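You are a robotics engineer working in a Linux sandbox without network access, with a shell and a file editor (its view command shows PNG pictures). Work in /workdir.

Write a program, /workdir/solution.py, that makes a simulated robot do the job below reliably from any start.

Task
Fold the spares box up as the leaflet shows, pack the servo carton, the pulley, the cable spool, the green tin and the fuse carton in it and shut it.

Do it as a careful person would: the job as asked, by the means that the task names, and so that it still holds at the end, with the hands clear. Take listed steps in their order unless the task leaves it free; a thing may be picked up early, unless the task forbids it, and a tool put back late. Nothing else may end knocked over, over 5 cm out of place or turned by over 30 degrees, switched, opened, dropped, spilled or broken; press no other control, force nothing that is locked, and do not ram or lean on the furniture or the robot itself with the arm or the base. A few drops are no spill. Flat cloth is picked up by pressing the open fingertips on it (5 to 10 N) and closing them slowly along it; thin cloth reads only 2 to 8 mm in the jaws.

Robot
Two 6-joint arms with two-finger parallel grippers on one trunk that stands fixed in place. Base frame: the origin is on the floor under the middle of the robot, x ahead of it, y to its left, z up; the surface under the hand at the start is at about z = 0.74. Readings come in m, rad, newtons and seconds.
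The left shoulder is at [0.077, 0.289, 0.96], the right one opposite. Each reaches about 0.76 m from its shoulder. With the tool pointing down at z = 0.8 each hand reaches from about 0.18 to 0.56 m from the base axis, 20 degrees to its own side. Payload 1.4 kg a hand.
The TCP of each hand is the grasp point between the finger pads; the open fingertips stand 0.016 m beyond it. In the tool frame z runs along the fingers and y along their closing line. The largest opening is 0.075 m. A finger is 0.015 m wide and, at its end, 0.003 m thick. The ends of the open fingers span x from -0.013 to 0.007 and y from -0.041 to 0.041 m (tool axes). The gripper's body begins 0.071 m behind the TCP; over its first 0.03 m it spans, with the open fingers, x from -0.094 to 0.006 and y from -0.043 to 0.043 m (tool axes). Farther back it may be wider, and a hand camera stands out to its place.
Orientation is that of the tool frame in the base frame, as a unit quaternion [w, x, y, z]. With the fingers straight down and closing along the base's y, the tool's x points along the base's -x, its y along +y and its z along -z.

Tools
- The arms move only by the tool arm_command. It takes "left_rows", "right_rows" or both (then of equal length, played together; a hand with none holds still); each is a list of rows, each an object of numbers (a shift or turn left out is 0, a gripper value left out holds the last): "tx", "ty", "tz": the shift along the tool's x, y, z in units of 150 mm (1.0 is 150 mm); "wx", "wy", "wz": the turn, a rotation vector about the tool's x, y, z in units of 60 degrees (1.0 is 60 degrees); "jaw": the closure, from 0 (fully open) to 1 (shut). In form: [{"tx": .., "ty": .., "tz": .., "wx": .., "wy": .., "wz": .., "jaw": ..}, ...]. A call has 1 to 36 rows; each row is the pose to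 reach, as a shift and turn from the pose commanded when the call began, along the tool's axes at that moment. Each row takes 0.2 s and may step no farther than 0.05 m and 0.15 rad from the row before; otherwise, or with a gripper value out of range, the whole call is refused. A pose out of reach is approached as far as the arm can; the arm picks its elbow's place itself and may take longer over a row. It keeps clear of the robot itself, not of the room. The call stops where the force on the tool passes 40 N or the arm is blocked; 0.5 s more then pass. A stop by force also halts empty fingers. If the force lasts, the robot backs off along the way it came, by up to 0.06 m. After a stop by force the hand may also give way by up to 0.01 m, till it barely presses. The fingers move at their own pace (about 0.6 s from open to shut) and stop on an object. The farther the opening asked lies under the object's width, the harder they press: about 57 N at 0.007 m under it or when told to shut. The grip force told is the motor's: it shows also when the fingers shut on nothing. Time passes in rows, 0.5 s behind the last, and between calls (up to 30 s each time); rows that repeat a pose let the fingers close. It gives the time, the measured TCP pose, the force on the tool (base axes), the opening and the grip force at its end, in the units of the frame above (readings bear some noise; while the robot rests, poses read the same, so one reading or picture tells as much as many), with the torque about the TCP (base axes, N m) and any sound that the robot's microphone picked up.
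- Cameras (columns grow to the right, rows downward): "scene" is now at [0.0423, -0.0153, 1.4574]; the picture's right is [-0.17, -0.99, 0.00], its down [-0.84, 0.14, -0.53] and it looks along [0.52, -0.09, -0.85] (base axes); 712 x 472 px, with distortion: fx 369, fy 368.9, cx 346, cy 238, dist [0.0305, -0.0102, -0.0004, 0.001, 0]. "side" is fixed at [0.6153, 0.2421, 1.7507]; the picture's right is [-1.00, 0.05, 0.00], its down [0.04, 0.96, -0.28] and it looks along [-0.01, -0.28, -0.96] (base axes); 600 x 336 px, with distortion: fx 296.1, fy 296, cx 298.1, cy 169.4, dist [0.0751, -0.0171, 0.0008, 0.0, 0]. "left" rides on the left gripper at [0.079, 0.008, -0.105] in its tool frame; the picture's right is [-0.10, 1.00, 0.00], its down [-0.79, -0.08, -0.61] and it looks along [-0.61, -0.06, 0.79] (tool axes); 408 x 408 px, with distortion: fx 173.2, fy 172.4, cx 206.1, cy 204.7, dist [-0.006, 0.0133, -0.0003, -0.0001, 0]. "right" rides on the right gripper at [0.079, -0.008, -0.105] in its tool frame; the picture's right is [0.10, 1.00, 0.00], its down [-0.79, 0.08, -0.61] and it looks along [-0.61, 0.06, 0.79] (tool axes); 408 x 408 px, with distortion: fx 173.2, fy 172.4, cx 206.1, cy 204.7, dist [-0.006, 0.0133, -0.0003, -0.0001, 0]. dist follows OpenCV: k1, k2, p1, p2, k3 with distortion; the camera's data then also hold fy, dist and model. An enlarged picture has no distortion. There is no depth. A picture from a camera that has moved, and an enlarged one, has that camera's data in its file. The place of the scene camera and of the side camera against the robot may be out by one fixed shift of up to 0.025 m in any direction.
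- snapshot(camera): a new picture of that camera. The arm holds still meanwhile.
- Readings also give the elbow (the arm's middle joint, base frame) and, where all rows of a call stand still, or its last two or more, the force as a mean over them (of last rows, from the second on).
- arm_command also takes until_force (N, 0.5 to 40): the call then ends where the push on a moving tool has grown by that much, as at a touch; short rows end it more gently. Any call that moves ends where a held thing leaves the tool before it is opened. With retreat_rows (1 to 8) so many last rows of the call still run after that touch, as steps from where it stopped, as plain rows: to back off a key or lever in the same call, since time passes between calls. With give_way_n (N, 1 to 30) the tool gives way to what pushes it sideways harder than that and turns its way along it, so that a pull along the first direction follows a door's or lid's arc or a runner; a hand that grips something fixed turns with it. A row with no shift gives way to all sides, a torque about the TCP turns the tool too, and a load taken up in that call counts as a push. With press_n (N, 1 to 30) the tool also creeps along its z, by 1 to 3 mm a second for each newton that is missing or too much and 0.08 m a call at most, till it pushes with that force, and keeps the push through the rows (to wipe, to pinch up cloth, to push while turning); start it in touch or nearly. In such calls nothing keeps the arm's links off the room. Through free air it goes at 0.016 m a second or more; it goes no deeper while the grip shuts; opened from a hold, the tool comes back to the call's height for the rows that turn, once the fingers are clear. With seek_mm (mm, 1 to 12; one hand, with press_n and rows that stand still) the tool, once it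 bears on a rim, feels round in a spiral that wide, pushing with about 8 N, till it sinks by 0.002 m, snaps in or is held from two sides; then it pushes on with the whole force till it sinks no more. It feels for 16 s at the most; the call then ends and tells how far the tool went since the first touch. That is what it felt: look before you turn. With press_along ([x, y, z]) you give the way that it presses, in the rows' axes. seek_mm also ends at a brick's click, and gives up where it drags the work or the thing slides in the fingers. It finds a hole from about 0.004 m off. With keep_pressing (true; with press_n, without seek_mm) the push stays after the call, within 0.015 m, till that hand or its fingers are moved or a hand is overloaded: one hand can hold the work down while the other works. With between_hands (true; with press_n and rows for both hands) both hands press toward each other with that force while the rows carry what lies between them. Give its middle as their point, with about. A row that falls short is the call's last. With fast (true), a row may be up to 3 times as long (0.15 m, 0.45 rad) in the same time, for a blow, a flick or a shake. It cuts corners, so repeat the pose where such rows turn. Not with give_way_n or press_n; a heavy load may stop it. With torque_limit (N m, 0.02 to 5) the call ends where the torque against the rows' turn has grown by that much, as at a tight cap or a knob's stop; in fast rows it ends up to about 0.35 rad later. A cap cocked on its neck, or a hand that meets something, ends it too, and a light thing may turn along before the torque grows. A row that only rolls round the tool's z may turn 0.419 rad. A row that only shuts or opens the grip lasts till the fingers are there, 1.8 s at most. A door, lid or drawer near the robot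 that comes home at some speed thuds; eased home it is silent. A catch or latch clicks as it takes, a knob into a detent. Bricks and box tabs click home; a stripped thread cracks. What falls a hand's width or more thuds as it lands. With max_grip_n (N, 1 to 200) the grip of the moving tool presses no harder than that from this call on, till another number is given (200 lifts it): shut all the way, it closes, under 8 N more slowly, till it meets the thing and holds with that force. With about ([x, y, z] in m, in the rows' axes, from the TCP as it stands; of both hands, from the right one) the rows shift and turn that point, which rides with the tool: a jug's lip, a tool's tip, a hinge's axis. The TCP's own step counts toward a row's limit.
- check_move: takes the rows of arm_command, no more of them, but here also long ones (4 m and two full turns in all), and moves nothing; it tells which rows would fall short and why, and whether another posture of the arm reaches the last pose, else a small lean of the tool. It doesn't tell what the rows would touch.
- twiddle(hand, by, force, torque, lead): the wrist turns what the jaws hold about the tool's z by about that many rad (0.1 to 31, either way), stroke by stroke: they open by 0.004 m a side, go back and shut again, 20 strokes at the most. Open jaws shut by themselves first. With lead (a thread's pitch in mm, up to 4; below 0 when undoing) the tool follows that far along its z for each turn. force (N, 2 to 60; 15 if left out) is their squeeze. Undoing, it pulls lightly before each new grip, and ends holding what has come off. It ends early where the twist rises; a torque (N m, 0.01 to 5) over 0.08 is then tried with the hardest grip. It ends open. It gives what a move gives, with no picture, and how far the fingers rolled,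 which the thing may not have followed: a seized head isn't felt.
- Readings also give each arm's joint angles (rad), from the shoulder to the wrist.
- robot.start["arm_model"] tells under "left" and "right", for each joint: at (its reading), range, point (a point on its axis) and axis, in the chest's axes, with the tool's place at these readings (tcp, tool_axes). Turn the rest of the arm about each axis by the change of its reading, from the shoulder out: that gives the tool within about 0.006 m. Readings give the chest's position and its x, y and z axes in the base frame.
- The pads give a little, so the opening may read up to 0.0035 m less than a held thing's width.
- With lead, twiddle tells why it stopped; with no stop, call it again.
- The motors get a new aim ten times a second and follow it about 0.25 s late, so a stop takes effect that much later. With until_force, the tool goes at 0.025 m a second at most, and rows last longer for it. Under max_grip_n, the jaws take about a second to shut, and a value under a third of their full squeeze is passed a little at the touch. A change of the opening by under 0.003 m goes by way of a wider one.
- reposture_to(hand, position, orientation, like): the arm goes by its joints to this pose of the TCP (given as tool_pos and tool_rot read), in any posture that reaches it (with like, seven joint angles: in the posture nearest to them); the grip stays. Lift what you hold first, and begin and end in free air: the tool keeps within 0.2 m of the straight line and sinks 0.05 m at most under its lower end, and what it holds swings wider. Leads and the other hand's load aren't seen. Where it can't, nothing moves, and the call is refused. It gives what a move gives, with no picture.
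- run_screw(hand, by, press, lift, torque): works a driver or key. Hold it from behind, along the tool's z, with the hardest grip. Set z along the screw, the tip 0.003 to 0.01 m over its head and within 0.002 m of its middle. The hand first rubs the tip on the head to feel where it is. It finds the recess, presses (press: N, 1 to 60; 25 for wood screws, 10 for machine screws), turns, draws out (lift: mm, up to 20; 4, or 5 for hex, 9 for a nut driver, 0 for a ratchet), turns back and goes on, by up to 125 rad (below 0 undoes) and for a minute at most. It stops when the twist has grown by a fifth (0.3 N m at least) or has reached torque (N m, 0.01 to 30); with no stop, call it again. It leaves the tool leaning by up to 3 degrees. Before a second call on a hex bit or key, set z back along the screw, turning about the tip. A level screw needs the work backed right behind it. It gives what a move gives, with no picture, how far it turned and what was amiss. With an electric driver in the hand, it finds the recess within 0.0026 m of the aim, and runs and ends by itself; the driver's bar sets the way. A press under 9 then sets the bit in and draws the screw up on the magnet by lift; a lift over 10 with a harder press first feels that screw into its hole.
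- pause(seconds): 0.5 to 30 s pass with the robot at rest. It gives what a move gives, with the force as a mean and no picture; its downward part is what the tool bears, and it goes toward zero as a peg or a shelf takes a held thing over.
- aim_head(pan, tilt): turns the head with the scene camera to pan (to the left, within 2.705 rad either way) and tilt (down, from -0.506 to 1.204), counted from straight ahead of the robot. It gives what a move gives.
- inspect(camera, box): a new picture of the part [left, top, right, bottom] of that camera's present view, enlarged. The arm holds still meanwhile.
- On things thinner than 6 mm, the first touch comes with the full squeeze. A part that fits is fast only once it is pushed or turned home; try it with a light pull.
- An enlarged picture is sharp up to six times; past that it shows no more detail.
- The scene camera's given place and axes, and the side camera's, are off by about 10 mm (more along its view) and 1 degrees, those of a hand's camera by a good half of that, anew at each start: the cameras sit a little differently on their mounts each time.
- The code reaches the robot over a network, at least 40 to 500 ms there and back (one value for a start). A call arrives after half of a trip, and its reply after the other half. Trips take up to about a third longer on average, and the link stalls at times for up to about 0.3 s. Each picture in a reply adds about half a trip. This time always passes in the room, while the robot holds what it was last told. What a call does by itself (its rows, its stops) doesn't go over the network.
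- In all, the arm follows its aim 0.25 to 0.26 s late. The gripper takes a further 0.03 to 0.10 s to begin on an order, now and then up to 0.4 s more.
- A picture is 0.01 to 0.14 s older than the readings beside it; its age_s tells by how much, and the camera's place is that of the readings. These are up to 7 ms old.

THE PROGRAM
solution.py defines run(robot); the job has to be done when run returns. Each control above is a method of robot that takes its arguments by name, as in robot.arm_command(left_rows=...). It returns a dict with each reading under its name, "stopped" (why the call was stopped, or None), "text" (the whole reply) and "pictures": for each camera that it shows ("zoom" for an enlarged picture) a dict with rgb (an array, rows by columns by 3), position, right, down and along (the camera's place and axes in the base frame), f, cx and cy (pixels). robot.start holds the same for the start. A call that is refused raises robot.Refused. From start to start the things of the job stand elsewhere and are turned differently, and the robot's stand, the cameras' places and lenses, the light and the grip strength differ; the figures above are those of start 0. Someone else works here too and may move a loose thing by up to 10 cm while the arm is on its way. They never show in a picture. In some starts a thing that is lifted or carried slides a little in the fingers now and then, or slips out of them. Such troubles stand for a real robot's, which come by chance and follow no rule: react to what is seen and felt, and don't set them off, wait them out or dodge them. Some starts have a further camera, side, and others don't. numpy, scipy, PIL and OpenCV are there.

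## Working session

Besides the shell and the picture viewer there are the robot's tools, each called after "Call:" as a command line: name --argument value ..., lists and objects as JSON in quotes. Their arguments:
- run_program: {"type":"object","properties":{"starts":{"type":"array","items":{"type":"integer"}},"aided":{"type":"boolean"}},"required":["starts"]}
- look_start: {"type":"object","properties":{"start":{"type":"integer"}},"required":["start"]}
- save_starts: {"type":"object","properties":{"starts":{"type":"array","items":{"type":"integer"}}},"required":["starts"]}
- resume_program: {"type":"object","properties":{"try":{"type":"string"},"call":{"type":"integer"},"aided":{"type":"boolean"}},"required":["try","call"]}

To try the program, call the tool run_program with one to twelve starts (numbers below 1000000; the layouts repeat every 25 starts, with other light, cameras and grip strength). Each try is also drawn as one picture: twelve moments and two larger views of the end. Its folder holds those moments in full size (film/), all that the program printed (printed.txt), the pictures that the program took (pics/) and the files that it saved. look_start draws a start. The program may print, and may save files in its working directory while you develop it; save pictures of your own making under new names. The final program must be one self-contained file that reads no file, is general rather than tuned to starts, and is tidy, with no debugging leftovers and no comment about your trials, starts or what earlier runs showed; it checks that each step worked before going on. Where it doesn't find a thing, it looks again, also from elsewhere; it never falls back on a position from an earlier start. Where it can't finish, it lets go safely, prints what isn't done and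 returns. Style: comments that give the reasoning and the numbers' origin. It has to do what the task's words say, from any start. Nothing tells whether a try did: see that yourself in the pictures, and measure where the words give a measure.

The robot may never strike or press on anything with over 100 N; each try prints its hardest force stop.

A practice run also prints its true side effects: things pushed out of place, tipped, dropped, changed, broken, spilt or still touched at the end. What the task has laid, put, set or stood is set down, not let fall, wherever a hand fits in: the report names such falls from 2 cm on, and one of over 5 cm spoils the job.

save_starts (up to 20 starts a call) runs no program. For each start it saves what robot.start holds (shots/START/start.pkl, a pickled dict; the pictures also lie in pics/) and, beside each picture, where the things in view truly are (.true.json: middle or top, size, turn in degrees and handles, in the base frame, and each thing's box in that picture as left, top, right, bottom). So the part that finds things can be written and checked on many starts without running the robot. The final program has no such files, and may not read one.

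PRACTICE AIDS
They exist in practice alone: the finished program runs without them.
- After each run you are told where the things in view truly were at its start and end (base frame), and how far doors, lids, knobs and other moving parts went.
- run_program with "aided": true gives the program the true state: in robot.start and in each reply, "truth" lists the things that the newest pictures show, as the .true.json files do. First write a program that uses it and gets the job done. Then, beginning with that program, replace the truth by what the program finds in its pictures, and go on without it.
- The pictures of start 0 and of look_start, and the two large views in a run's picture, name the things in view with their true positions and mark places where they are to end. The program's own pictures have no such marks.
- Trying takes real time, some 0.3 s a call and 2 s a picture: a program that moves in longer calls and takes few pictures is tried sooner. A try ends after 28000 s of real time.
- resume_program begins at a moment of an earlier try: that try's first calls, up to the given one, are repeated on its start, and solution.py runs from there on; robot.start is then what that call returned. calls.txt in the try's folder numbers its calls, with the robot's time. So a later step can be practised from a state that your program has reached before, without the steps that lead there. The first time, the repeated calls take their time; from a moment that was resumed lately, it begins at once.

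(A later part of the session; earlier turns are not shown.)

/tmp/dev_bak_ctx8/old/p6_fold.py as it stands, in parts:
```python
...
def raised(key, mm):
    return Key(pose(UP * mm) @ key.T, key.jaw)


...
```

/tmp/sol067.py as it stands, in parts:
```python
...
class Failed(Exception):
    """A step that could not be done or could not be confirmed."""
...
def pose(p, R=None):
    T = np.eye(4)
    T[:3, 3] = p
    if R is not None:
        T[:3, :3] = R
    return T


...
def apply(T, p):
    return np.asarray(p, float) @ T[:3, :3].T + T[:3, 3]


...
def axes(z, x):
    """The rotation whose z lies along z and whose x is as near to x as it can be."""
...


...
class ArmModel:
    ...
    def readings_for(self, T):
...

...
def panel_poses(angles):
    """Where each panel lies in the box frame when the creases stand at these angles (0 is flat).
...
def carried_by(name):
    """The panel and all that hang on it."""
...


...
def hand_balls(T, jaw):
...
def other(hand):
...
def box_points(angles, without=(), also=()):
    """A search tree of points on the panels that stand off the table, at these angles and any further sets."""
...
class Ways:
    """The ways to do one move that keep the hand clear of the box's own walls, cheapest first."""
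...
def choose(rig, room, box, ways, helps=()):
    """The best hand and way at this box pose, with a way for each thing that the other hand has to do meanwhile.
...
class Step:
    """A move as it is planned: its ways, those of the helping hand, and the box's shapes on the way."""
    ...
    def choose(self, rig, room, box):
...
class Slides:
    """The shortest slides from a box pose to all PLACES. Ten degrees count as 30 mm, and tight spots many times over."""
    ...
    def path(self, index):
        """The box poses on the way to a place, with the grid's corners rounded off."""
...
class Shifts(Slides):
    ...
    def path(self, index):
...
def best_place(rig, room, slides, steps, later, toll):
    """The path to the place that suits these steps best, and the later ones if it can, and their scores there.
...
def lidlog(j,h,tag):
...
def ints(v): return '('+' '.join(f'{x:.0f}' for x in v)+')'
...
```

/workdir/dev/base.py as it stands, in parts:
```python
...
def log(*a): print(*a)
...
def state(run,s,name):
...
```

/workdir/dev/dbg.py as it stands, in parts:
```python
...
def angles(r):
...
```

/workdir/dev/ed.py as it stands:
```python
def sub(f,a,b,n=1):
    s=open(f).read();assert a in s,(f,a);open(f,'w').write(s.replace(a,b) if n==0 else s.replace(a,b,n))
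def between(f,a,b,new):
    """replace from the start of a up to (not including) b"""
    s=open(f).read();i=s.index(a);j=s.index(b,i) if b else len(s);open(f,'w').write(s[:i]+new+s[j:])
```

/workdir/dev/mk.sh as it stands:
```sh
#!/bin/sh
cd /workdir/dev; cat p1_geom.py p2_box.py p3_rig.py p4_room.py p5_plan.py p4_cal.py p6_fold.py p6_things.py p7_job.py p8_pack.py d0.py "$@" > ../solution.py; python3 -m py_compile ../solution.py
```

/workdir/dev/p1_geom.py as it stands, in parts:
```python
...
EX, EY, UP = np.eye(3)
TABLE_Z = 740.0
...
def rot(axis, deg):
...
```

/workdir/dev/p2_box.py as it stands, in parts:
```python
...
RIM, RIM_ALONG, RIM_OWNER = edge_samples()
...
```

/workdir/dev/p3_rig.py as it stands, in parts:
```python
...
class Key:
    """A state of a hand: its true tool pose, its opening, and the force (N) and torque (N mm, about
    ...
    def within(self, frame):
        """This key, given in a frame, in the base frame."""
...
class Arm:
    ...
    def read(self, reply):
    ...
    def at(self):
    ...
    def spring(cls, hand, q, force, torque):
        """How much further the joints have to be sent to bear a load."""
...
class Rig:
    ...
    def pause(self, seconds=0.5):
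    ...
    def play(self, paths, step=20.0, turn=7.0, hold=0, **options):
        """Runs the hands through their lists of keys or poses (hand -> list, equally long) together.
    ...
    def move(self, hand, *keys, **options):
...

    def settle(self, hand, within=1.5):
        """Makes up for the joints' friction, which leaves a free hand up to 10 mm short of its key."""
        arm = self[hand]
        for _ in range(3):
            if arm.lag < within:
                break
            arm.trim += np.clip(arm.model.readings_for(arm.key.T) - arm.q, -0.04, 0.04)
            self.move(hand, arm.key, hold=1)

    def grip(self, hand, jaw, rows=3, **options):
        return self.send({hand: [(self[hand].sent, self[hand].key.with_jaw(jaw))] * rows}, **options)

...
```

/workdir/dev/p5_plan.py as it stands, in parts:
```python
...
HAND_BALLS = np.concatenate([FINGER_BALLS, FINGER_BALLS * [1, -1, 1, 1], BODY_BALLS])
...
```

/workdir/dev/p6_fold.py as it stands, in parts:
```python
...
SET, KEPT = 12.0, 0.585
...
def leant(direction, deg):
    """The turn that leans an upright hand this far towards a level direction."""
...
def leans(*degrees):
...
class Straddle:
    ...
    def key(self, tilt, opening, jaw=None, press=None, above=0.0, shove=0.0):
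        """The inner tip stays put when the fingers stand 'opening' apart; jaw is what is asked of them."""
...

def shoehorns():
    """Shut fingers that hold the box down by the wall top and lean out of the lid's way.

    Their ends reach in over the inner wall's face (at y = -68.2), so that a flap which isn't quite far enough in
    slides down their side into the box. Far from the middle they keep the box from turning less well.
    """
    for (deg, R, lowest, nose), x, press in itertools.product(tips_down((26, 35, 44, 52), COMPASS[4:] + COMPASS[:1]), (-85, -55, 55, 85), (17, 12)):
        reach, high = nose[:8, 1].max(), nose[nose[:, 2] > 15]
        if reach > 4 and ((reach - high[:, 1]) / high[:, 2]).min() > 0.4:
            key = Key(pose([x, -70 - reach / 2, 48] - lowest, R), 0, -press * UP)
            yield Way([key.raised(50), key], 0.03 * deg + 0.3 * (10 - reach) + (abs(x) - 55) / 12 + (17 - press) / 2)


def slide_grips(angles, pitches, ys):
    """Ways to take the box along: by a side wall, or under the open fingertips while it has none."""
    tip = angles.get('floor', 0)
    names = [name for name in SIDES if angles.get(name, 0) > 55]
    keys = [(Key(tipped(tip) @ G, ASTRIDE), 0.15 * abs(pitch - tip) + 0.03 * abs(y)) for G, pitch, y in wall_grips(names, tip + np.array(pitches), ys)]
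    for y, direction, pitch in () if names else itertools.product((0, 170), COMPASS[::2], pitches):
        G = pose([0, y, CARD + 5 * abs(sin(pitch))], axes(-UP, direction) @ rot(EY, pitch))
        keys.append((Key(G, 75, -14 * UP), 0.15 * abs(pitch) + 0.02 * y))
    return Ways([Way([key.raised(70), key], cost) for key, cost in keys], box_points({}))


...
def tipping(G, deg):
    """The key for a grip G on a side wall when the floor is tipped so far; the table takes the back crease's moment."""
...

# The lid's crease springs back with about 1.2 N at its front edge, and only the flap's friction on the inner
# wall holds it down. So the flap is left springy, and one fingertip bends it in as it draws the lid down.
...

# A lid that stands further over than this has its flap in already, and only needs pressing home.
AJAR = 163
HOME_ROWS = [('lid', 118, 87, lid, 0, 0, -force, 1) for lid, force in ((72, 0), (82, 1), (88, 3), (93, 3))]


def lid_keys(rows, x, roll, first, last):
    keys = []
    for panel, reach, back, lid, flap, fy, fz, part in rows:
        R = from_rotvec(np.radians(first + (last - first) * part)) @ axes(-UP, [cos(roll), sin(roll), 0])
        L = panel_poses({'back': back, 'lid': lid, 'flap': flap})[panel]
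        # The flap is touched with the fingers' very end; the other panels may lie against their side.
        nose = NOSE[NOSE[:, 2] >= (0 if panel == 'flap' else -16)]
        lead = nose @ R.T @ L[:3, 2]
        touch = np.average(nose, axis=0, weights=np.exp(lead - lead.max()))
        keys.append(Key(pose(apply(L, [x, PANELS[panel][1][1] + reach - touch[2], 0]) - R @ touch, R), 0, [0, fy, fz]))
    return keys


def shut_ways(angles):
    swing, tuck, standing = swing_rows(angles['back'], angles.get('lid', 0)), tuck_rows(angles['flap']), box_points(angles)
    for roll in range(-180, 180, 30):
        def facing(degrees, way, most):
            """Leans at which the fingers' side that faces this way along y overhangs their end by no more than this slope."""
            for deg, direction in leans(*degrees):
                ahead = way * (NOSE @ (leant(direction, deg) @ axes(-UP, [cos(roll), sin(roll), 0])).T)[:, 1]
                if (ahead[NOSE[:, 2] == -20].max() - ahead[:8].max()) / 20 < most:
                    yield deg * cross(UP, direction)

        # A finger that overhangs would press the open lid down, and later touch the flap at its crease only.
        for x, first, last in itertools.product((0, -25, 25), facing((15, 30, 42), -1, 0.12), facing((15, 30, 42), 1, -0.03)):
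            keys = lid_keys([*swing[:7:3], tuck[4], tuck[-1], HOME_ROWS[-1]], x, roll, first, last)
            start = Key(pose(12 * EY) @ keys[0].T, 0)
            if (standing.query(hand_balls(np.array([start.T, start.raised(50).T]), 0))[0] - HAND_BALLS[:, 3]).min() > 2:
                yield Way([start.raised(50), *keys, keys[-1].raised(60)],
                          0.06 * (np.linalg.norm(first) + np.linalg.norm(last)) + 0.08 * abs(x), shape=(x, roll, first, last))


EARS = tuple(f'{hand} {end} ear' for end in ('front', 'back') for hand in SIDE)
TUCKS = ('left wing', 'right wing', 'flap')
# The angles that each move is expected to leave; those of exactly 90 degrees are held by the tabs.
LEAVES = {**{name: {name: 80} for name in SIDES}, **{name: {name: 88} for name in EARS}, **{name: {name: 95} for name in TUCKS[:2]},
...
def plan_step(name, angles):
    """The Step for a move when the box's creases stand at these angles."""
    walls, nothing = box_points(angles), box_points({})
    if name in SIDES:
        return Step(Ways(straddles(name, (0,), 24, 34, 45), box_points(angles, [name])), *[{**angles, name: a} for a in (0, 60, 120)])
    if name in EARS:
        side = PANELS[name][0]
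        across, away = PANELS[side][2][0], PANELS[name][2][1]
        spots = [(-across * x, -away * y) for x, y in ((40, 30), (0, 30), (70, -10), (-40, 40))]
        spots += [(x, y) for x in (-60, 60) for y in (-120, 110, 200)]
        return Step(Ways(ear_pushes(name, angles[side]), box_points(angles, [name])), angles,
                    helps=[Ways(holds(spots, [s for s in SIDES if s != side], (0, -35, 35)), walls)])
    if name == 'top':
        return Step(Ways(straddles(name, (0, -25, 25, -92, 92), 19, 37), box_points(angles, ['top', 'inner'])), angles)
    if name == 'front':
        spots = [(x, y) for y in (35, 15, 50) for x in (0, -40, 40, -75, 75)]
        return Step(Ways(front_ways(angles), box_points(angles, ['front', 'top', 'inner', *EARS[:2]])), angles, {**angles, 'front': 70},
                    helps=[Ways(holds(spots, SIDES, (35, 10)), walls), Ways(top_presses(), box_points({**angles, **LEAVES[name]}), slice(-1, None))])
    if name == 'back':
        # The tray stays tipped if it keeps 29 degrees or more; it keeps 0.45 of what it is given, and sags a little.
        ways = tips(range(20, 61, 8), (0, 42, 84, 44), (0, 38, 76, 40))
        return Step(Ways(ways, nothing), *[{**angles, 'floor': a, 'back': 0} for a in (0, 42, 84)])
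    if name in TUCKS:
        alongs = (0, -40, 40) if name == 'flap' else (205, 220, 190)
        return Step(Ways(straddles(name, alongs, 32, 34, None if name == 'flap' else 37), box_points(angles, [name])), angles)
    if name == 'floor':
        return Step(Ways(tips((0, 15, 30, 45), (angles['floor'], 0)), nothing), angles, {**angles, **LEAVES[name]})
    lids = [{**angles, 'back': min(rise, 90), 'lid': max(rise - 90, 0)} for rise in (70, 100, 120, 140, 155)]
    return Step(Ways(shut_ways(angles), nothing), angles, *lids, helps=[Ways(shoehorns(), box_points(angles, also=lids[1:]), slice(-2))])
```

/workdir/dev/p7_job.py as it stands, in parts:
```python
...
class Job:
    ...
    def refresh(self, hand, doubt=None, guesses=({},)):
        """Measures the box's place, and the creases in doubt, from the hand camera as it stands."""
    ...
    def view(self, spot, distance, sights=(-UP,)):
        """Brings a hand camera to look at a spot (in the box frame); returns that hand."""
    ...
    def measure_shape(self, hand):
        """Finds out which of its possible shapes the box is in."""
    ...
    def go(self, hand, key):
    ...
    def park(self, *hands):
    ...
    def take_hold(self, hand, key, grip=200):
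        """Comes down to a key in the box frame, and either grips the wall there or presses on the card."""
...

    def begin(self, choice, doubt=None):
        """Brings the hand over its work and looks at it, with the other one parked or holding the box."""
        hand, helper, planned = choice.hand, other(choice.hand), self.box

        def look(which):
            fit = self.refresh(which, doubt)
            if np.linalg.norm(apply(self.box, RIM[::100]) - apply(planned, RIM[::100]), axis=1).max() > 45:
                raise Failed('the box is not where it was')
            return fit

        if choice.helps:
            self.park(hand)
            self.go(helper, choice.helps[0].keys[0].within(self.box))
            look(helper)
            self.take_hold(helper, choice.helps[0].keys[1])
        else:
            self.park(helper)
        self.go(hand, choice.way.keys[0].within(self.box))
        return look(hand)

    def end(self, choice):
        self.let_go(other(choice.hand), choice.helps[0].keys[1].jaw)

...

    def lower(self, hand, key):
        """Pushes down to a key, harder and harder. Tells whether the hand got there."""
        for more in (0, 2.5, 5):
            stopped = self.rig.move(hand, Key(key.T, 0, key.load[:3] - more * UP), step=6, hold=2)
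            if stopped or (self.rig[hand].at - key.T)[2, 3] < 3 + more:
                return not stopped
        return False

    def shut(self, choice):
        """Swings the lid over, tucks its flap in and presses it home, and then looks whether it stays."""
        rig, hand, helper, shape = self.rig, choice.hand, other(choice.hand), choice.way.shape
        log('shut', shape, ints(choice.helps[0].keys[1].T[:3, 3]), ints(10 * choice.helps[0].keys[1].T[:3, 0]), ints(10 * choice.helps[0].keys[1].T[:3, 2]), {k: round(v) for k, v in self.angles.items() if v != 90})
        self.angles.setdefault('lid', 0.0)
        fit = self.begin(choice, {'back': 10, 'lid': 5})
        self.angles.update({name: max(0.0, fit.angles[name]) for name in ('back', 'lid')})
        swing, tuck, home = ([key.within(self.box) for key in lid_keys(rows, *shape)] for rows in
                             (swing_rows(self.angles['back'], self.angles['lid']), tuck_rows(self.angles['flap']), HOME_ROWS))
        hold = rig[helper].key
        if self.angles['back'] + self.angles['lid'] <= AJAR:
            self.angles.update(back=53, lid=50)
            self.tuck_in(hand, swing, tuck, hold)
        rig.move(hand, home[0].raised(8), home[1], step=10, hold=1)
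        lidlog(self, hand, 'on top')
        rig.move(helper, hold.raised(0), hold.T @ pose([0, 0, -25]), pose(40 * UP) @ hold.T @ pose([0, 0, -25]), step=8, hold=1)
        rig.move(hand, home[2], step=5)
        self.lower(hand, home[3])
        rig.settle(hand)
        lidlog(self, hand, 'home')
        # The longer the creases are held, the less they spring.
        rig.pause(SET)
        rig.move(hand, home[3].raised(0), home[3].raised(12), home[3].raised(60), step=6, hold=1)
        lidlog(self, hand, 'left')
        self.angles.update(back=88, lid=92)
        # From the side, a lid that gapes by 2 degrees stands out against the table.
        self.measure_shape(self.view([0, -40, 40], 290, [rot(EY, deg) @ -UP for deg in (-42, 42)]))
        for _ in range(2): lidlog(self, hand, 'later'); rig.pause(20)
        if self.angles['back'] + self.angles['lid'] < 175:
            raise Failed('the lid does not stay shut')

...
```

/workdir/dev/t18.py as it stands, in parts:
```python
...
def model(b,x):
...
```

View /workdir/dev/a.png

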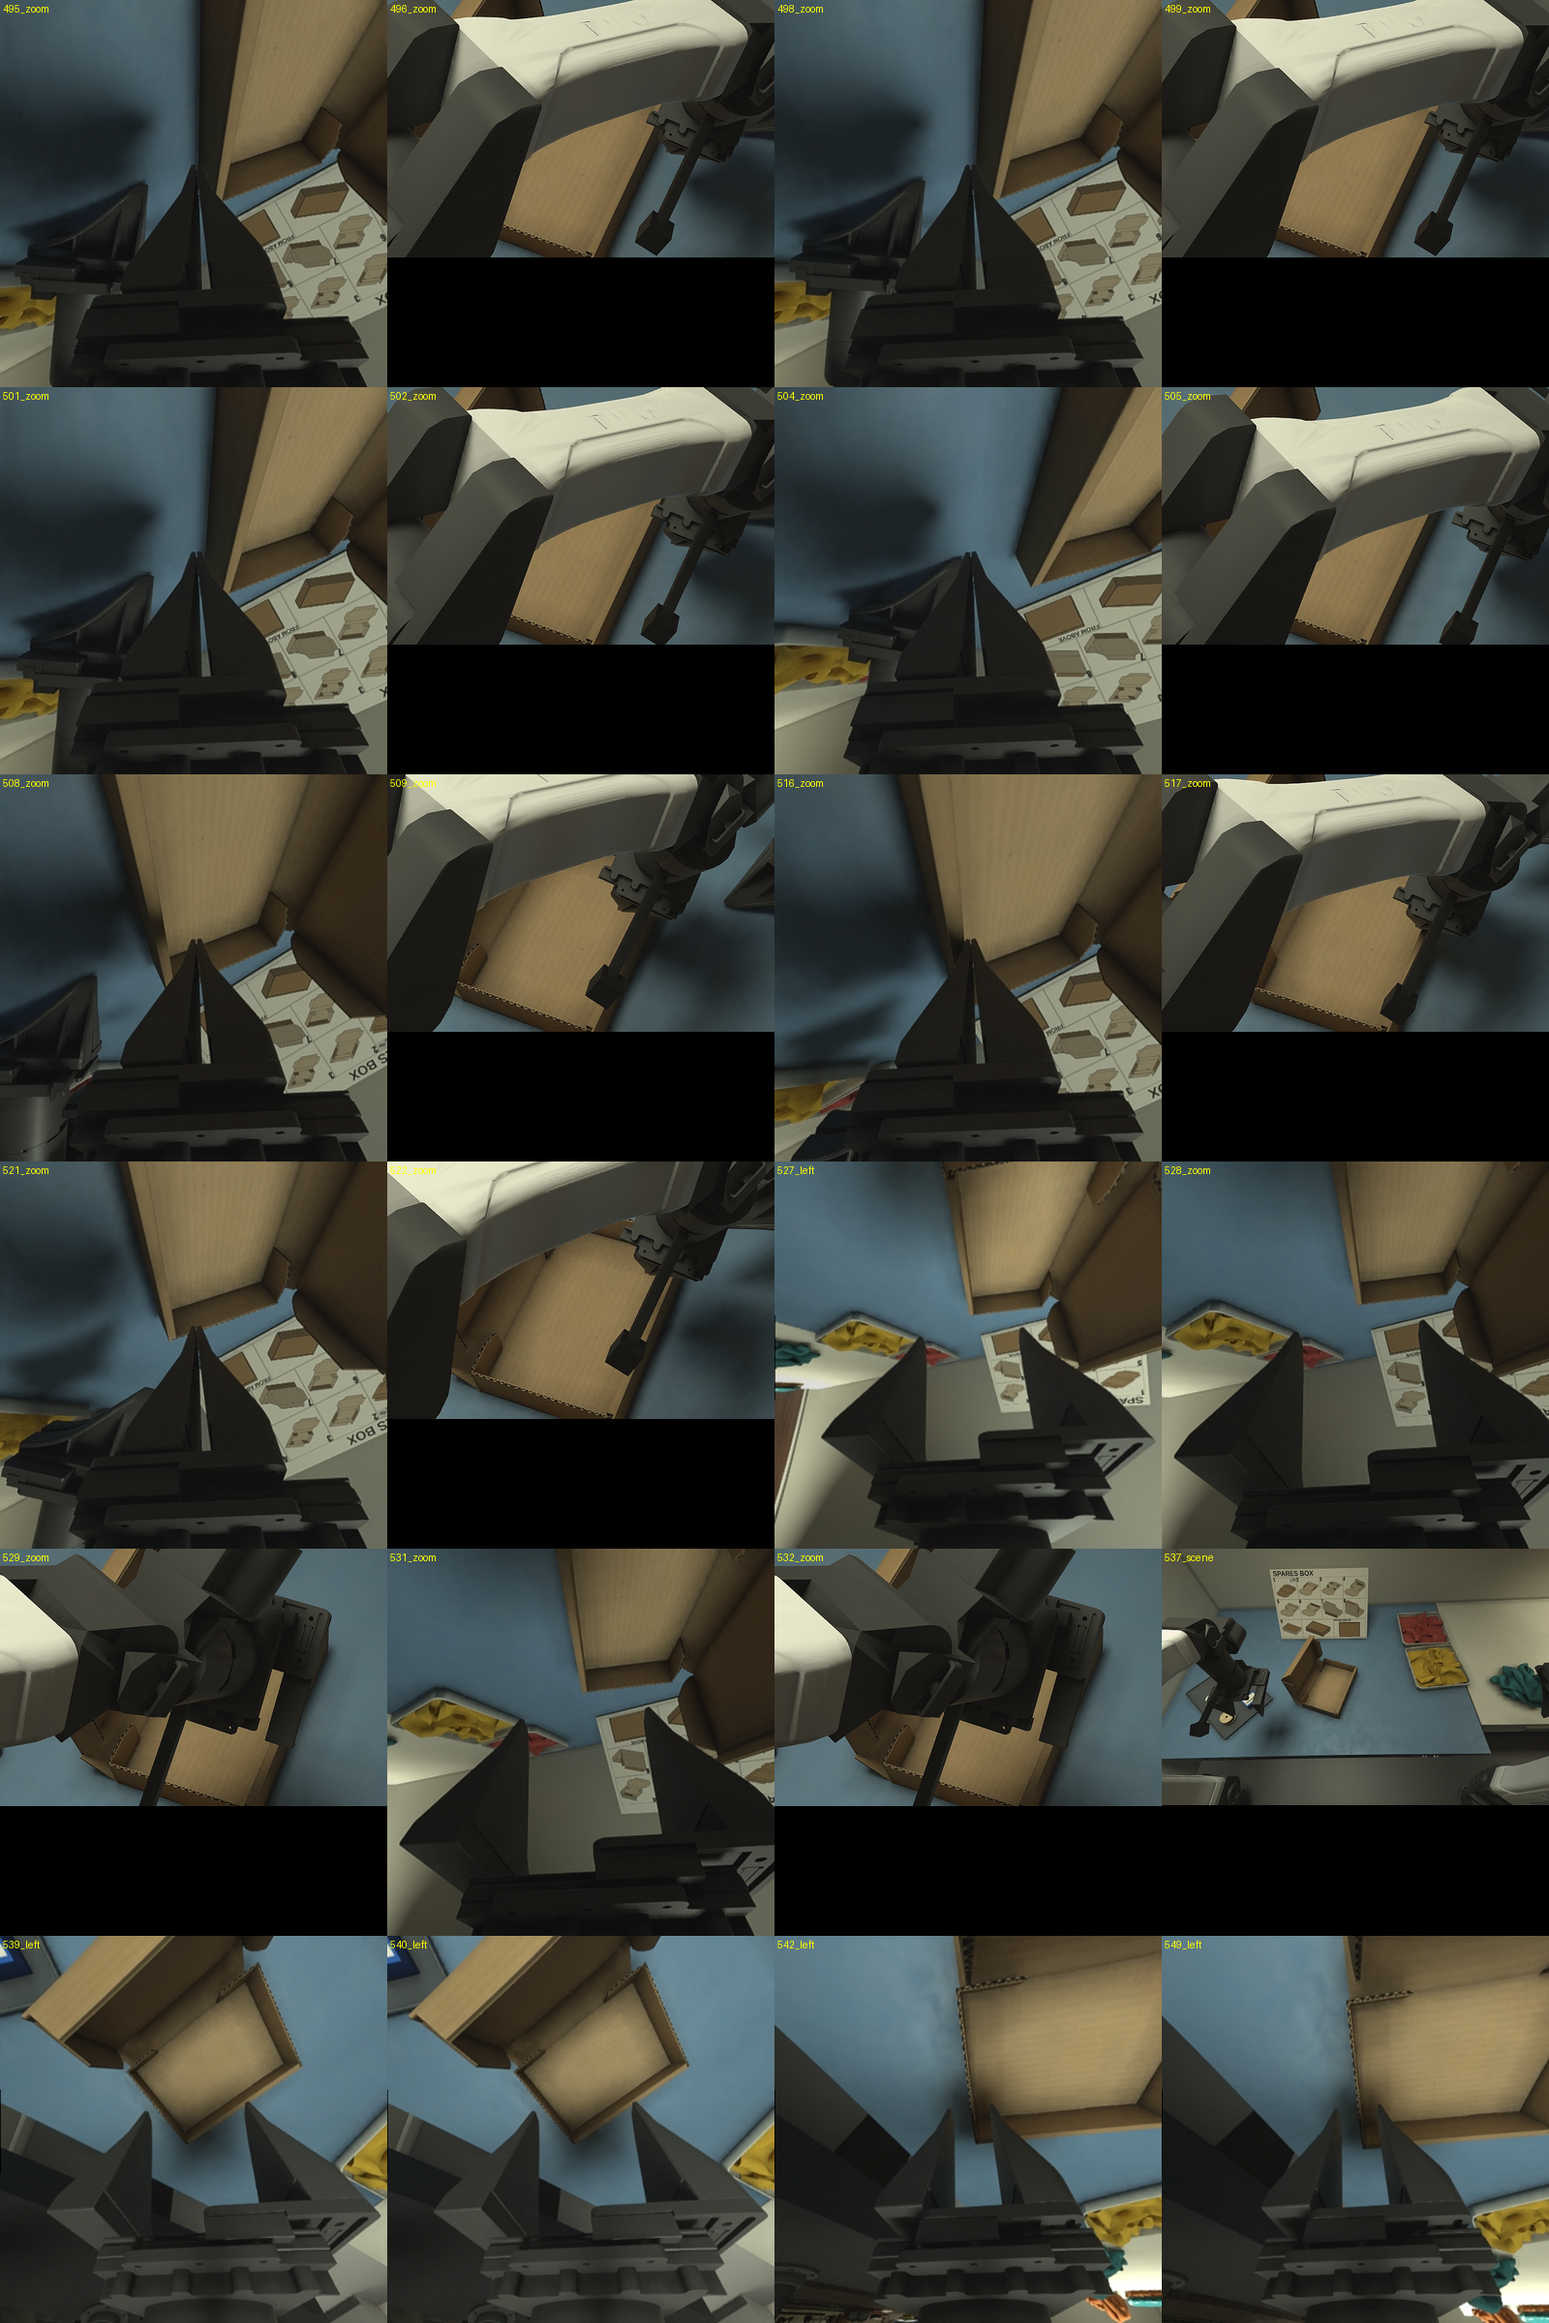

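```bash
cd /workdir/dev; cp p6_fold.py old/p6_fold_c12.py; cp p7_job.py old/p7_job_c12.py; cat > /tmp/e.py <<'E'
from ed import *
import re
between('p6_fold.py','def shoehorns():','def slide_grips(','')
between('p6_fold.py',"# The lid's crease springs back","EARS = tuple",'''# The lid's crease springs back with about 1.2 N at its front edge, and only the flap's friction on the inner wall
# holds it down. So the flap is left springy, and has to be bent in as the lid comes down. That takes both hands.
# The rear hand is open: its front finger swings the lid over, and then its other finger backs the back wall.
# The front hand is shut: it first keeps the box from sliding, and then pushes the flap in with its side.

def swing_rows(back, lid):
    """The rear hand's path till the lid is 19 degrees short of shut, where the wings keep the back wall up.

    A row names the panel whose outer face is pushed, and how far from its crease; then come the angles of back
    wall and lid, the force (y, z) and how far the hand is open. The finger slides towards the hinge as it goes,
    so that its friction keeps the box from tipping.
    """
    if lid < 20:
        rises = [back + lid] + [rise for rise in (45, 60, 74, 88, 102, 116, 130) if rise > back + lid + 5]
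        rows = [('lid', np.interp(rise, [60, 88, 116], [129, 88, 74]), min(rise, 90), max(rise - 90, 0),
                 -2 * sin(rise) * (rise > rises[0]), min(0, 2.5 * cos(rise)), 1) for rise in rises]
    else:
        # A lid that has been bent before gives way sooner than the back wall, and its wings would land on the
        # ears. So the finger stands the back wall up first, and wipes on from there over the lid.
        rows = [('back', 29, back, lid, 0, 0, 0.3), ('back', 30, back / 2 + 45, lid, -2.5, 0, 0.3), ('back', 32, 90, lid, -4.5, 0, 0.3),
                ('back', 42, 90, lid, -4.5, 0, 0.5), ('lid', 4, 90, lid + 3, -4.5, -2, 0.7), ('lid', 16, 90, max(lid + 6, 50), -4, -3.5, 0.9)]
    return rows + [('lid', 52, 90, 60, -2.5, -2.5, 1), corner_row(71, 2.5, 2.5)]


def corner_row(lid, push, press):
    """The rear hand astride the hinge, with one finger on the lid and one against the back wall."""
    return 'lid', None, 90, lid, -push, -press, 1


def rear_key(R, panel, reach, back, lid, fy, fz, part):
    side = np.sign(R[1, 1])
    # The hand opens as far as it can with its lower finger 9 mm off the table when the lid is shut.
    opening = part * min(75, -39 * side / R[2, 1])
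    nose = NOSE[NOSE[:, 2] >= -16]
    first, second = (np.c_[nose[:, 0], s * (np.maximum(s * nose[:, 1], 0) + opening / 2), nose[:, 2]] for s in (-side, side))
    L = panel_poses({'back': back, 'lid': lid})[panel]
    lead = first @ R.T @ L[:3, 2]
    touch = np.average(first, axis=0, weights=np.exp(lead - lead.max()))
    spot = apply(L, [0, PANELS[panel][1][1] + (reach or 0) - touch[2], 0])
    if reach is None:
        spot += L[:3, 1] * (HALF_D + CARD / 2 - spot[1] - ((second[:8] - touch) @ R[1]).min()) / L[1, 1]
    return Key(pose((spot - R @ touch) * [0, 1, 1], R), opening, [0, fy, fz], at=spot * [0, 1, 1])


def overhang(R, way):
    """How much further the shut fingers' side that faces this way along y reaches for each mm above their end."""
    ahead = way * NOSE @ R[1]
    return (ahead[NOSE[:, 2] == -20].max() - ahead[:8].max()) / 20


def turns_of_hand(*degrees):
    for (deg, direction), roll in itertools.product(leans(*degrees), range(0, 360, 15)):
        yield deg, leant(direction, deg) @ axes(-UP, [cos(roll), sin(roll), 0])


def rear_ways(angles):
    rows, standing = swing_rows(angles['back'], angles.get('lid', 0)), box_points(angles)
    for deg, R in turns_of_hand(22, 29, 36, 44):
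        across = R[:, 1] * np.sign(R[1, 1])
        # A finger that overhangs would press the open lid down.
        if across[2] < -0.33 and across[1] * min(75, -39 / across[2]) > 45 and overhang(R, -1) < 0.05:
            keys = [rear_key(R, *row) for row in (rows[0], rows[2], rows[-4], corner_row(78, 6, 9), corner_row(91, 0, 7))]
            start = Key(pose(12 * EY) @ keys[0].T, keys[0].jaw)
            if (standing.query(hand_balls(np.array([start.T, start.raised(50).T]), start.jaw))[0] - HAND_BALLS[:, 3]).min() > 0:
                yield Way([start.raised(50), *keys, keys[-1].raised(60)], 0.05 * deg + 6 * abs(across[0]) + (68 - across[1] * keys[-1].jaw) / 8, R=R)


def front_key(R, y, z, push=0.0):
    """The front hand with its fingers' end reaching to y and down to z."""
    end = NOSE[:8] @ R.T
    return Key(pose([0, y - end[:, 1].max(), z - end[:, 2].min()], R), 0, push * EY)


def stop_key(R, gap=0.0, push=0.0):
    """The front hand against the front wall, leaning out of the lid's way."""
    return front_key(rot(EX, 17) @ R, -HALF_D - CARD / 2 - gap, 28, push)


def pushers(path):
    """The flap's edge slides down an upright finger, but would jam on one that slopes away from it."""
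    for deg, R in turns_of_hand(9, 17, 25, 33):
        stop = stop_key(R)
        if abs(overhang(R, 1)) < 0.11 and (path.query(hand_balls(stop.T, 0)[1:])[0] - HAND_BALLS[1:, 3]).min() > 0:
            yield Way([stop.raised(80), stop, front_key(R, -97, 56), front_key(R, -61, 54, 6)], 0.05 * deg + 20 * abs(overhang(R, 1)), R=R)


''')
between('p6_fold.py',"    lids = [{**angles, 'back': min(rise, 90)",None,'''    lids = [{**angles, 'back': min(rise, 90), 'lid': max(rise - 90, 0)} for rise in (70, 100, 120, 130, 140, 150)]
    return Step(Ways(rear_ways(angles), nothing), angles, *lids, helps=[Ways(pushers(box_points(angles, also=lids[1:])), nothing)])
''')
sub('p6_fold.py',"""    return Ways([Way([key.raised(70), key], cost) for key, cost in keys], box_points({}))""",
"""    lid = box_points(angles, set(PANELS) - set(carried_by('lid')))
    return Ways([Way([key.raised(70), key], cost) for key, cost in keys], lid)""")
E
PYTHONPATH=. python3 /tmp/e.py; cat base.py; cat t20.py | head -30
```

```text
for f in('p1_geom','p2_box','p3_rig','p4_room','p5_plan','p4_cal','p6_fold','p6_things','p7_job+p8_pack','d0','e3'):exec(compile(''.join(open('/workdir/dev/'+n+'.py').read() for n in f.split('+')),f,'exec'))
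import json,time,sys
def log(*a): print(*a)
def things(s,cam='scene'): return {t['name']:t for t in json.load(open(f'/workdir/shots/{s}/pics/000_{cam}.true.json'))['things']}
def start(s): return pickle.load(open(f'/workdir/shots/{s}/start.pkl','rb'))
def survey(s):
    d=sorted(glob.glob(f'/workdir/runs/05[23]_start{s}/cal.pkl'))
    if not d: return None
    A,_,m=pickle.load(open(d[-1],'rb'))
    g=Rig.__new__(Rig);g.arms={}
    for h,(dd,mo,x) in A.items():
        a=g.arms[h]=Arm.__new__(Arm);a.__dict__.update(dd);a.model=ArmModel(h,mo);a.model.x=x;k=dd['key'];a.key=Key(k[0],k[1],k[2][:3],k[2][3:]);a.load=None
    ps=[]
    for p in m['pics']: q=Picture.__new__(Picture);q.__dict__.update(p);ps.append(q)
    m['pics']=ps;m['dir']=os.path.dirname(d[-1])
    return g,m
def room_of(s,m):
    f=f'/tmp/room{s}.pkl'
    if not os.path.exists(f): pickle.dump({k:v for k,v in Room(m['pics'],m['cam'],m['B']).__dict__.items() if k not in('field','blocks')},open(f,'wb'))
    return load_room(pickle.load(open(f,'rb')))
def draw(room,B=None,angles={}):
    h=room.height;im=np.zeros(h.shape+(3,),'u1');im[room.support>0]=(200,120,60);im[np.min([b.distance(at_height(CELLS)) for b in room.blocks]+[h*0+9],axis=0)<0]=(0,200,0);im[h>=60]=(0,0,160);im[h>=150]=(0,0,255);im[h>=999]=(255,255,255)
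    if B is not None: im[shadow(pose([0,0,1e6]),B,angles)>0]=(80,160,220)
    im[CELLS[...,0]<165]//=2
    return np.ascontiguousarray(im[::-1,::-1])
def sheet(ims,cols,name='a.png'):
    while len(ims)%cols: ims.append(ims[0]*0)
    cv2.imwrite('/workdir/dev/'+name,np.vstack([np.hstack(ims[i:i+cols]) for i in range(0,len(ims),cols)]))
def state(run,s,name):
    class R: start={};Refused=Exception
    j,g=job(R,run,s,name);return j,g
exec(open('/workdir/dev/base.py').read().replace('05[2-9]','05[23]'))
for s in map(int,sys.argv[1:]):
    r=survey(s)
    if r: g,m=r;room=room_of(s,m);B=m['B']
    else: j,g=state(56 if s!=6 else 54,s,'cal');room=j.room;B=j.box
    t=time.time()
    c=[plan_step(n,{}).choose(g,room,B) for n in SIDES]
    print(s,[x and (x.hand,round(x.score)) for x in c],round(time.time()-t,1))
    if not any(c):
        sl=Shifts(g,room,B,{},slide_grips({},(0,-30,30),(0,)));p,sc=best_place(g,room,sl,[plan_step(n,{}) for n in SIDES],[],.1)
        print(ints(B[:2,3]),round(yaw_of(B)),p is not None and len(p),sc,round(time.time()-t,1))
```

```bash
cd /workdir/dev; cat > /tmp/e.py <<'E'
from ed import *
import re
sub('p6_fold.py',"(path.query(hand_balls(stop.T, 0)[1:])[0] - HAND_BALLS[1:, 3])","(path.query(hand_balls(stop.T, 0))[0] - HAND_BALLS[:, 3])")
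between('p3_rig.py','    def settle(self','    def grip(self','''    def settle(self, *hands, within=1.5):
        """Makes up for the joints' friction, which leaves a free hand up to 10 mm short of its key."""
        for _ in range(3):
            short = [self[hand] for hand in hands if self[hand].lag >= within]
            for arm in short:
                arm.trim += np.clip(arm.model.readings_for(arm.key.T) - arm.q, -0.04, 0.04)
            if not short or self.play({arm.hand: [arm.key] for arm in short}, hold=1):
                break

''')
for f in('p7_job.py','p8_pack.py','p4_cal.py'):
    s=open(f).read();s=re.sub(r'settle\((\w+), ([\d.]+)\)',r'settle(\1, within=\2)',s);open(f,'w').write(s)
between('p7_job.py','    def lower(self',None,'''    def shut(self, choice):
        """Swings the lid over, tucks its flap in and presses it home, and then looks whether it stays."""
        rig, rear, front = self.rig, choice.hand, other(choice.hand)
        log('shut', ints(10 * choice.way.R[:, 1]), ints(10 * choice.way.R[:, 2]), ints(10 * choice.helps[0].R[:, 1]), ints(10 * choice.helps[0].R[:, 2]), {k: round(self.angles.get(k, 0)) for k in ('back', 'lid', 'flap')})
        self.angles.setdefault('lid', 0.0)
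        # From behind the lid there is little to see, so only the front hand looks.
        self.park(front)
        self.go(rear, choice.way.keys[0].within(self.box))
        self.go(front, choice.helps[0].keys[0].within(self.box))
        fit = self.look_again(front, self.box, {'back': 10, 'lid': 5})
        self.angles.update({name: max(0.0, fit.angles[name]) for name in ('back', 'lid')})
        hands = LidHands(rig, self.box, rear, choice.way.R, choice.helps[0].R)
        hands.j = self
        rows = swing_rows(self.angles['back'], self.angles['lid'])
        if self.angles['back'] + self.angles['lid'] <= AJAR:
            self.angles.update(back=53, lid=50)
            hands.swing(rows)
            hands.tuck()
        hands.press_home()
        self.angles.update(back=88, lid=92)
        # From the side, a lid that gapes by 2 degrees stands out against the table.
        self.measure_shape(self.view([0, -40, 40], 290, [rot(EY, deg) @ -UP for deg in (-42, 42)]))
        for _ in range(2): lidlog(self, rear, 'later'); rig.pause(30)
        lidlog(self, rear, 'later')
        if self.angles['back'] + self.angles['lid'] < 175:
            raise Failed('the lid does not stay shut')
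''')
between('p7_job.py','    def begin(self','    def end(self','''    def look_again(self, hand, planned, doubt):
        fit = self.refresh(hand, doubt)
        if np.linalg.norm(apply(self.box, RIM[::100]) - apply(planned, RIM[::100]), axis=1).max() > 45:
            raise Failed('the box is not where it was')
        return fit

    def begin(self, choice, doubt=None):
        """Brings the hand over its work and looks at it, with the other one parked or holding the box."""
        hand, helper, planned = choice.hand, other(choice.hand), self.box
        if choice.helps:
            self.park(hand)
            self.go(helper, choice.helps[0].keys[0].within(self.box))
            self.look_again(helper, planned, doubt)
            self.take_hold(helper, choice.helps[0].keys[1])
        else:
            self.park(helper)
        self.go(hand, choice.way.keys[0].within(self.box))
        return self.look_again(hand, planned, doubt)

''')
open('p6_lid.py','w').write('''

# A lid that stands further over than this has its flap in already, and only needs pressing home.
AJAR = 166


class LidHands:
    """The two hands at the lid. The box floats between them, so each push by one is met by the other."""

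    def __init__(self, rig, box, rear, rear_turn, front_turn):
        self.rig, self.box, self.rear, self.front = rig, box, rear, other(rear)
        self.rear_turn, self.front_turn = rear_turn, front_turn

    def behind(self, row):
        return rear_key(self.rear_turn, *row).within(self.box)

    def before(self, y, z, push=0.0):
        return front_key(self.front_turn, y, z, push).within(self.box)

    def stop(self, gap=0.0, push=0.0):
        return stop_key(self.front_turn, gap, push).within(self.box)

    def both(self, *pairs, **options):
        if self.rig.play(dict(zip((self.rear, self.front), zip(*pairs))), hold=1, **options):
            raise Failed('a hand was stopped at the lid')

    def lower(self, lid, push, press):
        """Presses the lid down to an angle, harder and harder. Tells whether it got there."""
        for more in (0, 2.5, 5):
            key = self.behind(corner_row(lid, push, press + more))
            self.both((key, self.rig[self.front].key), step=3)
            lidlog(self.j, self.rear, f'lower {lid} {more}')
            if (self.rig[self.rear].at - key.T)[2, 3] < 2.5:
                return True
        return False

    def swing(self, rows):
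        rig, first = self.rig, self.behind(rows[0])
        start = Key(pose(12 * self.box[:3, 1]) @ first.T, first.jaw)
        self.both((start.raised(50), self.stop(12).raised(40)), (start, self.stop(12)), (start, self.stop(3)), step=12)
        rig.settle(self.rear, self.front, within=2.5)
        for row in rows:
            # The table's friction takes the first 1.5 N of the push.
            self.both((self.behind(row), self.stop(0, max(0, -row[4] - 1.5))), step=10)
            lidlog(self.j, self.rear, 'swing')
        if not self.lower(71, 2.5, 2.5):
            raise Failed("the lid's wings would not go in")

    def tuck(self):
        """Bends the flap upright just over the front wall, and lowers the lid till the flap is a third of the way in."""
        rig, hold = self.rig, self.behind(corner_row(71, 0, 2.5))
        self.both((hold, self.stop(20)))
        for height in (55, 58, 53):
            self.both((hold, self.before(-100, 36)), (hold, self.before(-100, height + 2)), step=8)
            rig.settle(self.rear, self.front)
            lidlog(self.j, self.rear, 'ready')
            # The flap's crease takes 4.5 N mm a degree, which makes 6 N at its edge once it is upright.
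            self.both(*[(self.behind(corner_row(71, push, 2.5)), self.before(y, height, push)) for y, push in ((-85, 0), (-72, 3.5), (-61, 6))], step=4)
            lidlog(self.j, self.rear, 'pushed')
            rig.settle(self.rear, self.front, within=2)
            lidlog(self.j, self.rear, 'settled')
            entered = self.lower(82, 6, 6.5)
            for arm in rig.arms.values():
                arm.trim = np.zeros(6)
            self.both((self.behind(corner_row(84, 0, 5)) if entered else hold, self.before(-90, height + 2)), step=6)
            lidlog(self.j, self.rear, 'off')
            if entered:
                rig.move(self.front, self.before(-100, 110), hold=1)
                return
        raise Failed("the lid's flap would not go in")

    def press_home(self):
        rig, home = self.rig, self.behind(corner_row(91, 0, 0))
        clear = Key(pose(10 * self.box[:3, 1]) @ home.T, home.jaw)
        if rig[self.rear].at[2, 3] > TABLE_Z + 70:
            rig.move(self.rear, clear.raised(70), clear.raised(25), step=10)
        self.lower(91, 0, 5)
        # The longer the creases are held, the less they spring.
        rig.pause(SET)
        rig.move(self.rear, home, clear.raised(12), clear.raised(70), step=5, hold=1)
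        lidlog(self.j, self.rear, 'left')
''')
for f in('mk.sh',): s=open(f).read().replace('p6_fold.py ','p6_fold.py p6_lid.py ');open(f,'w').write(s)
s=open('base.py').read().replace("'p6_fold',","'p6_fold','p6_lid',");open('base.py','w').write(s)
E
PYTHONPATH=. python3 /tmp/e.py; grep -n "settle(" *.py | grep -v "^e\|^t\|old\|lib\|^s\|^c" | cut -c1-120; cat > t23.py <<'E'
exec(open('/workdir/dev/base.py').read())
for run,s,ph,more in((67,1,'floor',{}),(67,8,'floor',{}),(67,16,'floor',{}),(67,0,'floor',{}),(67,5,'floor',dict(back=53,lid=50)),(59,12,'floor',{})):
    j,g=state(run,s,ph);j.failures={};name='lid'
    j.angles.update({k:92 for k in TUCKS},flap=62,back=34);j.angles.update(more)
    t=time.time()
    st=plan_step(name,j.angles);print(s,name,len(st.ways.ways),[len(h.ways) for h in st.helps],round(time.time()-t,1))
    c=st.choose(g,j.room,j.box);print(c and c.score,round(time.time()-t,1))
    sl=Slides(g,j.room,j.box,j.angles,slide_grips(j.angles,(0,-30,30),(0,)))
    path,score=best_place(g,j.room,sl,[st],[],0.004);print(score,round(time.time()-t,1))
    if path is not None:
        c=st.choose(g,j.room,path[-1]);print(c.hand,ints(10*c.way.R[:,1]),ints(10*c.way.R[:,2]),round(c.way.cost,1),[(ints(10*w.R[:,1]),ints(10*w.R[:,2]),round(w.cost,1)) for w in c.helps])
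E
python3 t23.py
```

```text
p3_rig.py:177:    def settle(self, *hands, within=1.5):
p6_lid.py:41:        rig.settle(self.rear, self.front, within=2.5)
p6_lid.py:55:            rig.settle(self.rear, self.front)
p6_lid.py:60:            rig.settle(self.rear, self.front, within=2)
p7_job.py:425:        rig.settle(hand, within=2.5)
p7_job.py:455:        rig.settle(hand)
p7_job.py:473:        rig.settle(hand)
p7_job.py:510:            rig.settle(helper)
p7_job.py:527:        rig.settle(hand, within=2.5)
p8_pack.py:142:        rig.settle(hand)
p8_pack.py:151:            rig.settle(hand, within=4)
p8_pack.py:193:        rig.settle(hand)
p8_pack.py:197:        rig.settle(hand)
p8_pack.py:210:        rig.settle(hand)
1 lid 56 [74] 0.9
None 0.9
place (400 -140 160) (23) evals 1 cost 92
[23.2] 8.3
right (0 -9 4) (-0 -4 -9) 0.9 [('(7 -7 -3)', '(-2 2 -10)', np.float64(0.9))]
8 lid 56 [74] 0.9
None 1.0
place (400 -180 160) (22) evals 3 cost 325
[22.3] 7.8
right (0 -9 5) (-0 -5 -9) 1.8 [('(7 -7 -3)', '(-2 2 -10)', np.float64(0.9))]
16 lid 56 [74] 0.9
23.164845802767722 1.0
place (440 60 160) (23) evals 1 cost 23
[23.2] 10.9
right (0 -9 4) (-0 -4 -9) 0.9 [('(7 -7 -3)', '(-2 2 -10)', np.float64(0.9))]
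0 lid 56 [74] 0.9
None 1.0
place (440 -180 40) (21) evals 5 cost 127
[20.8] 10.4
left (-1 9 -3) (-3 -3 -9) 1.5 [('(5 -8 -1)', '(3 3 -9)', np.float64(2.1))]
5 lid 54 [74] 1.0
None 1.0
place (440 -100 40) (21) evals 7 cost 7083818
[21.1] 7.0
left (0 9 -5) (-0 -5 -9) 1.8 [('(7 -7 0)', '(2 2 -10)', np.float64(1.0))]
12 lid 56 [74] 0.9
None 0.9
place (480 -140 160) (21) evals 1 cost 166
[21.1] 8.5
right (0 -9 5) (-0 -5 -9) 1.8 [('(-3 -9 -3)', '(-4 4 -8)', np.float64(2.1))]
```

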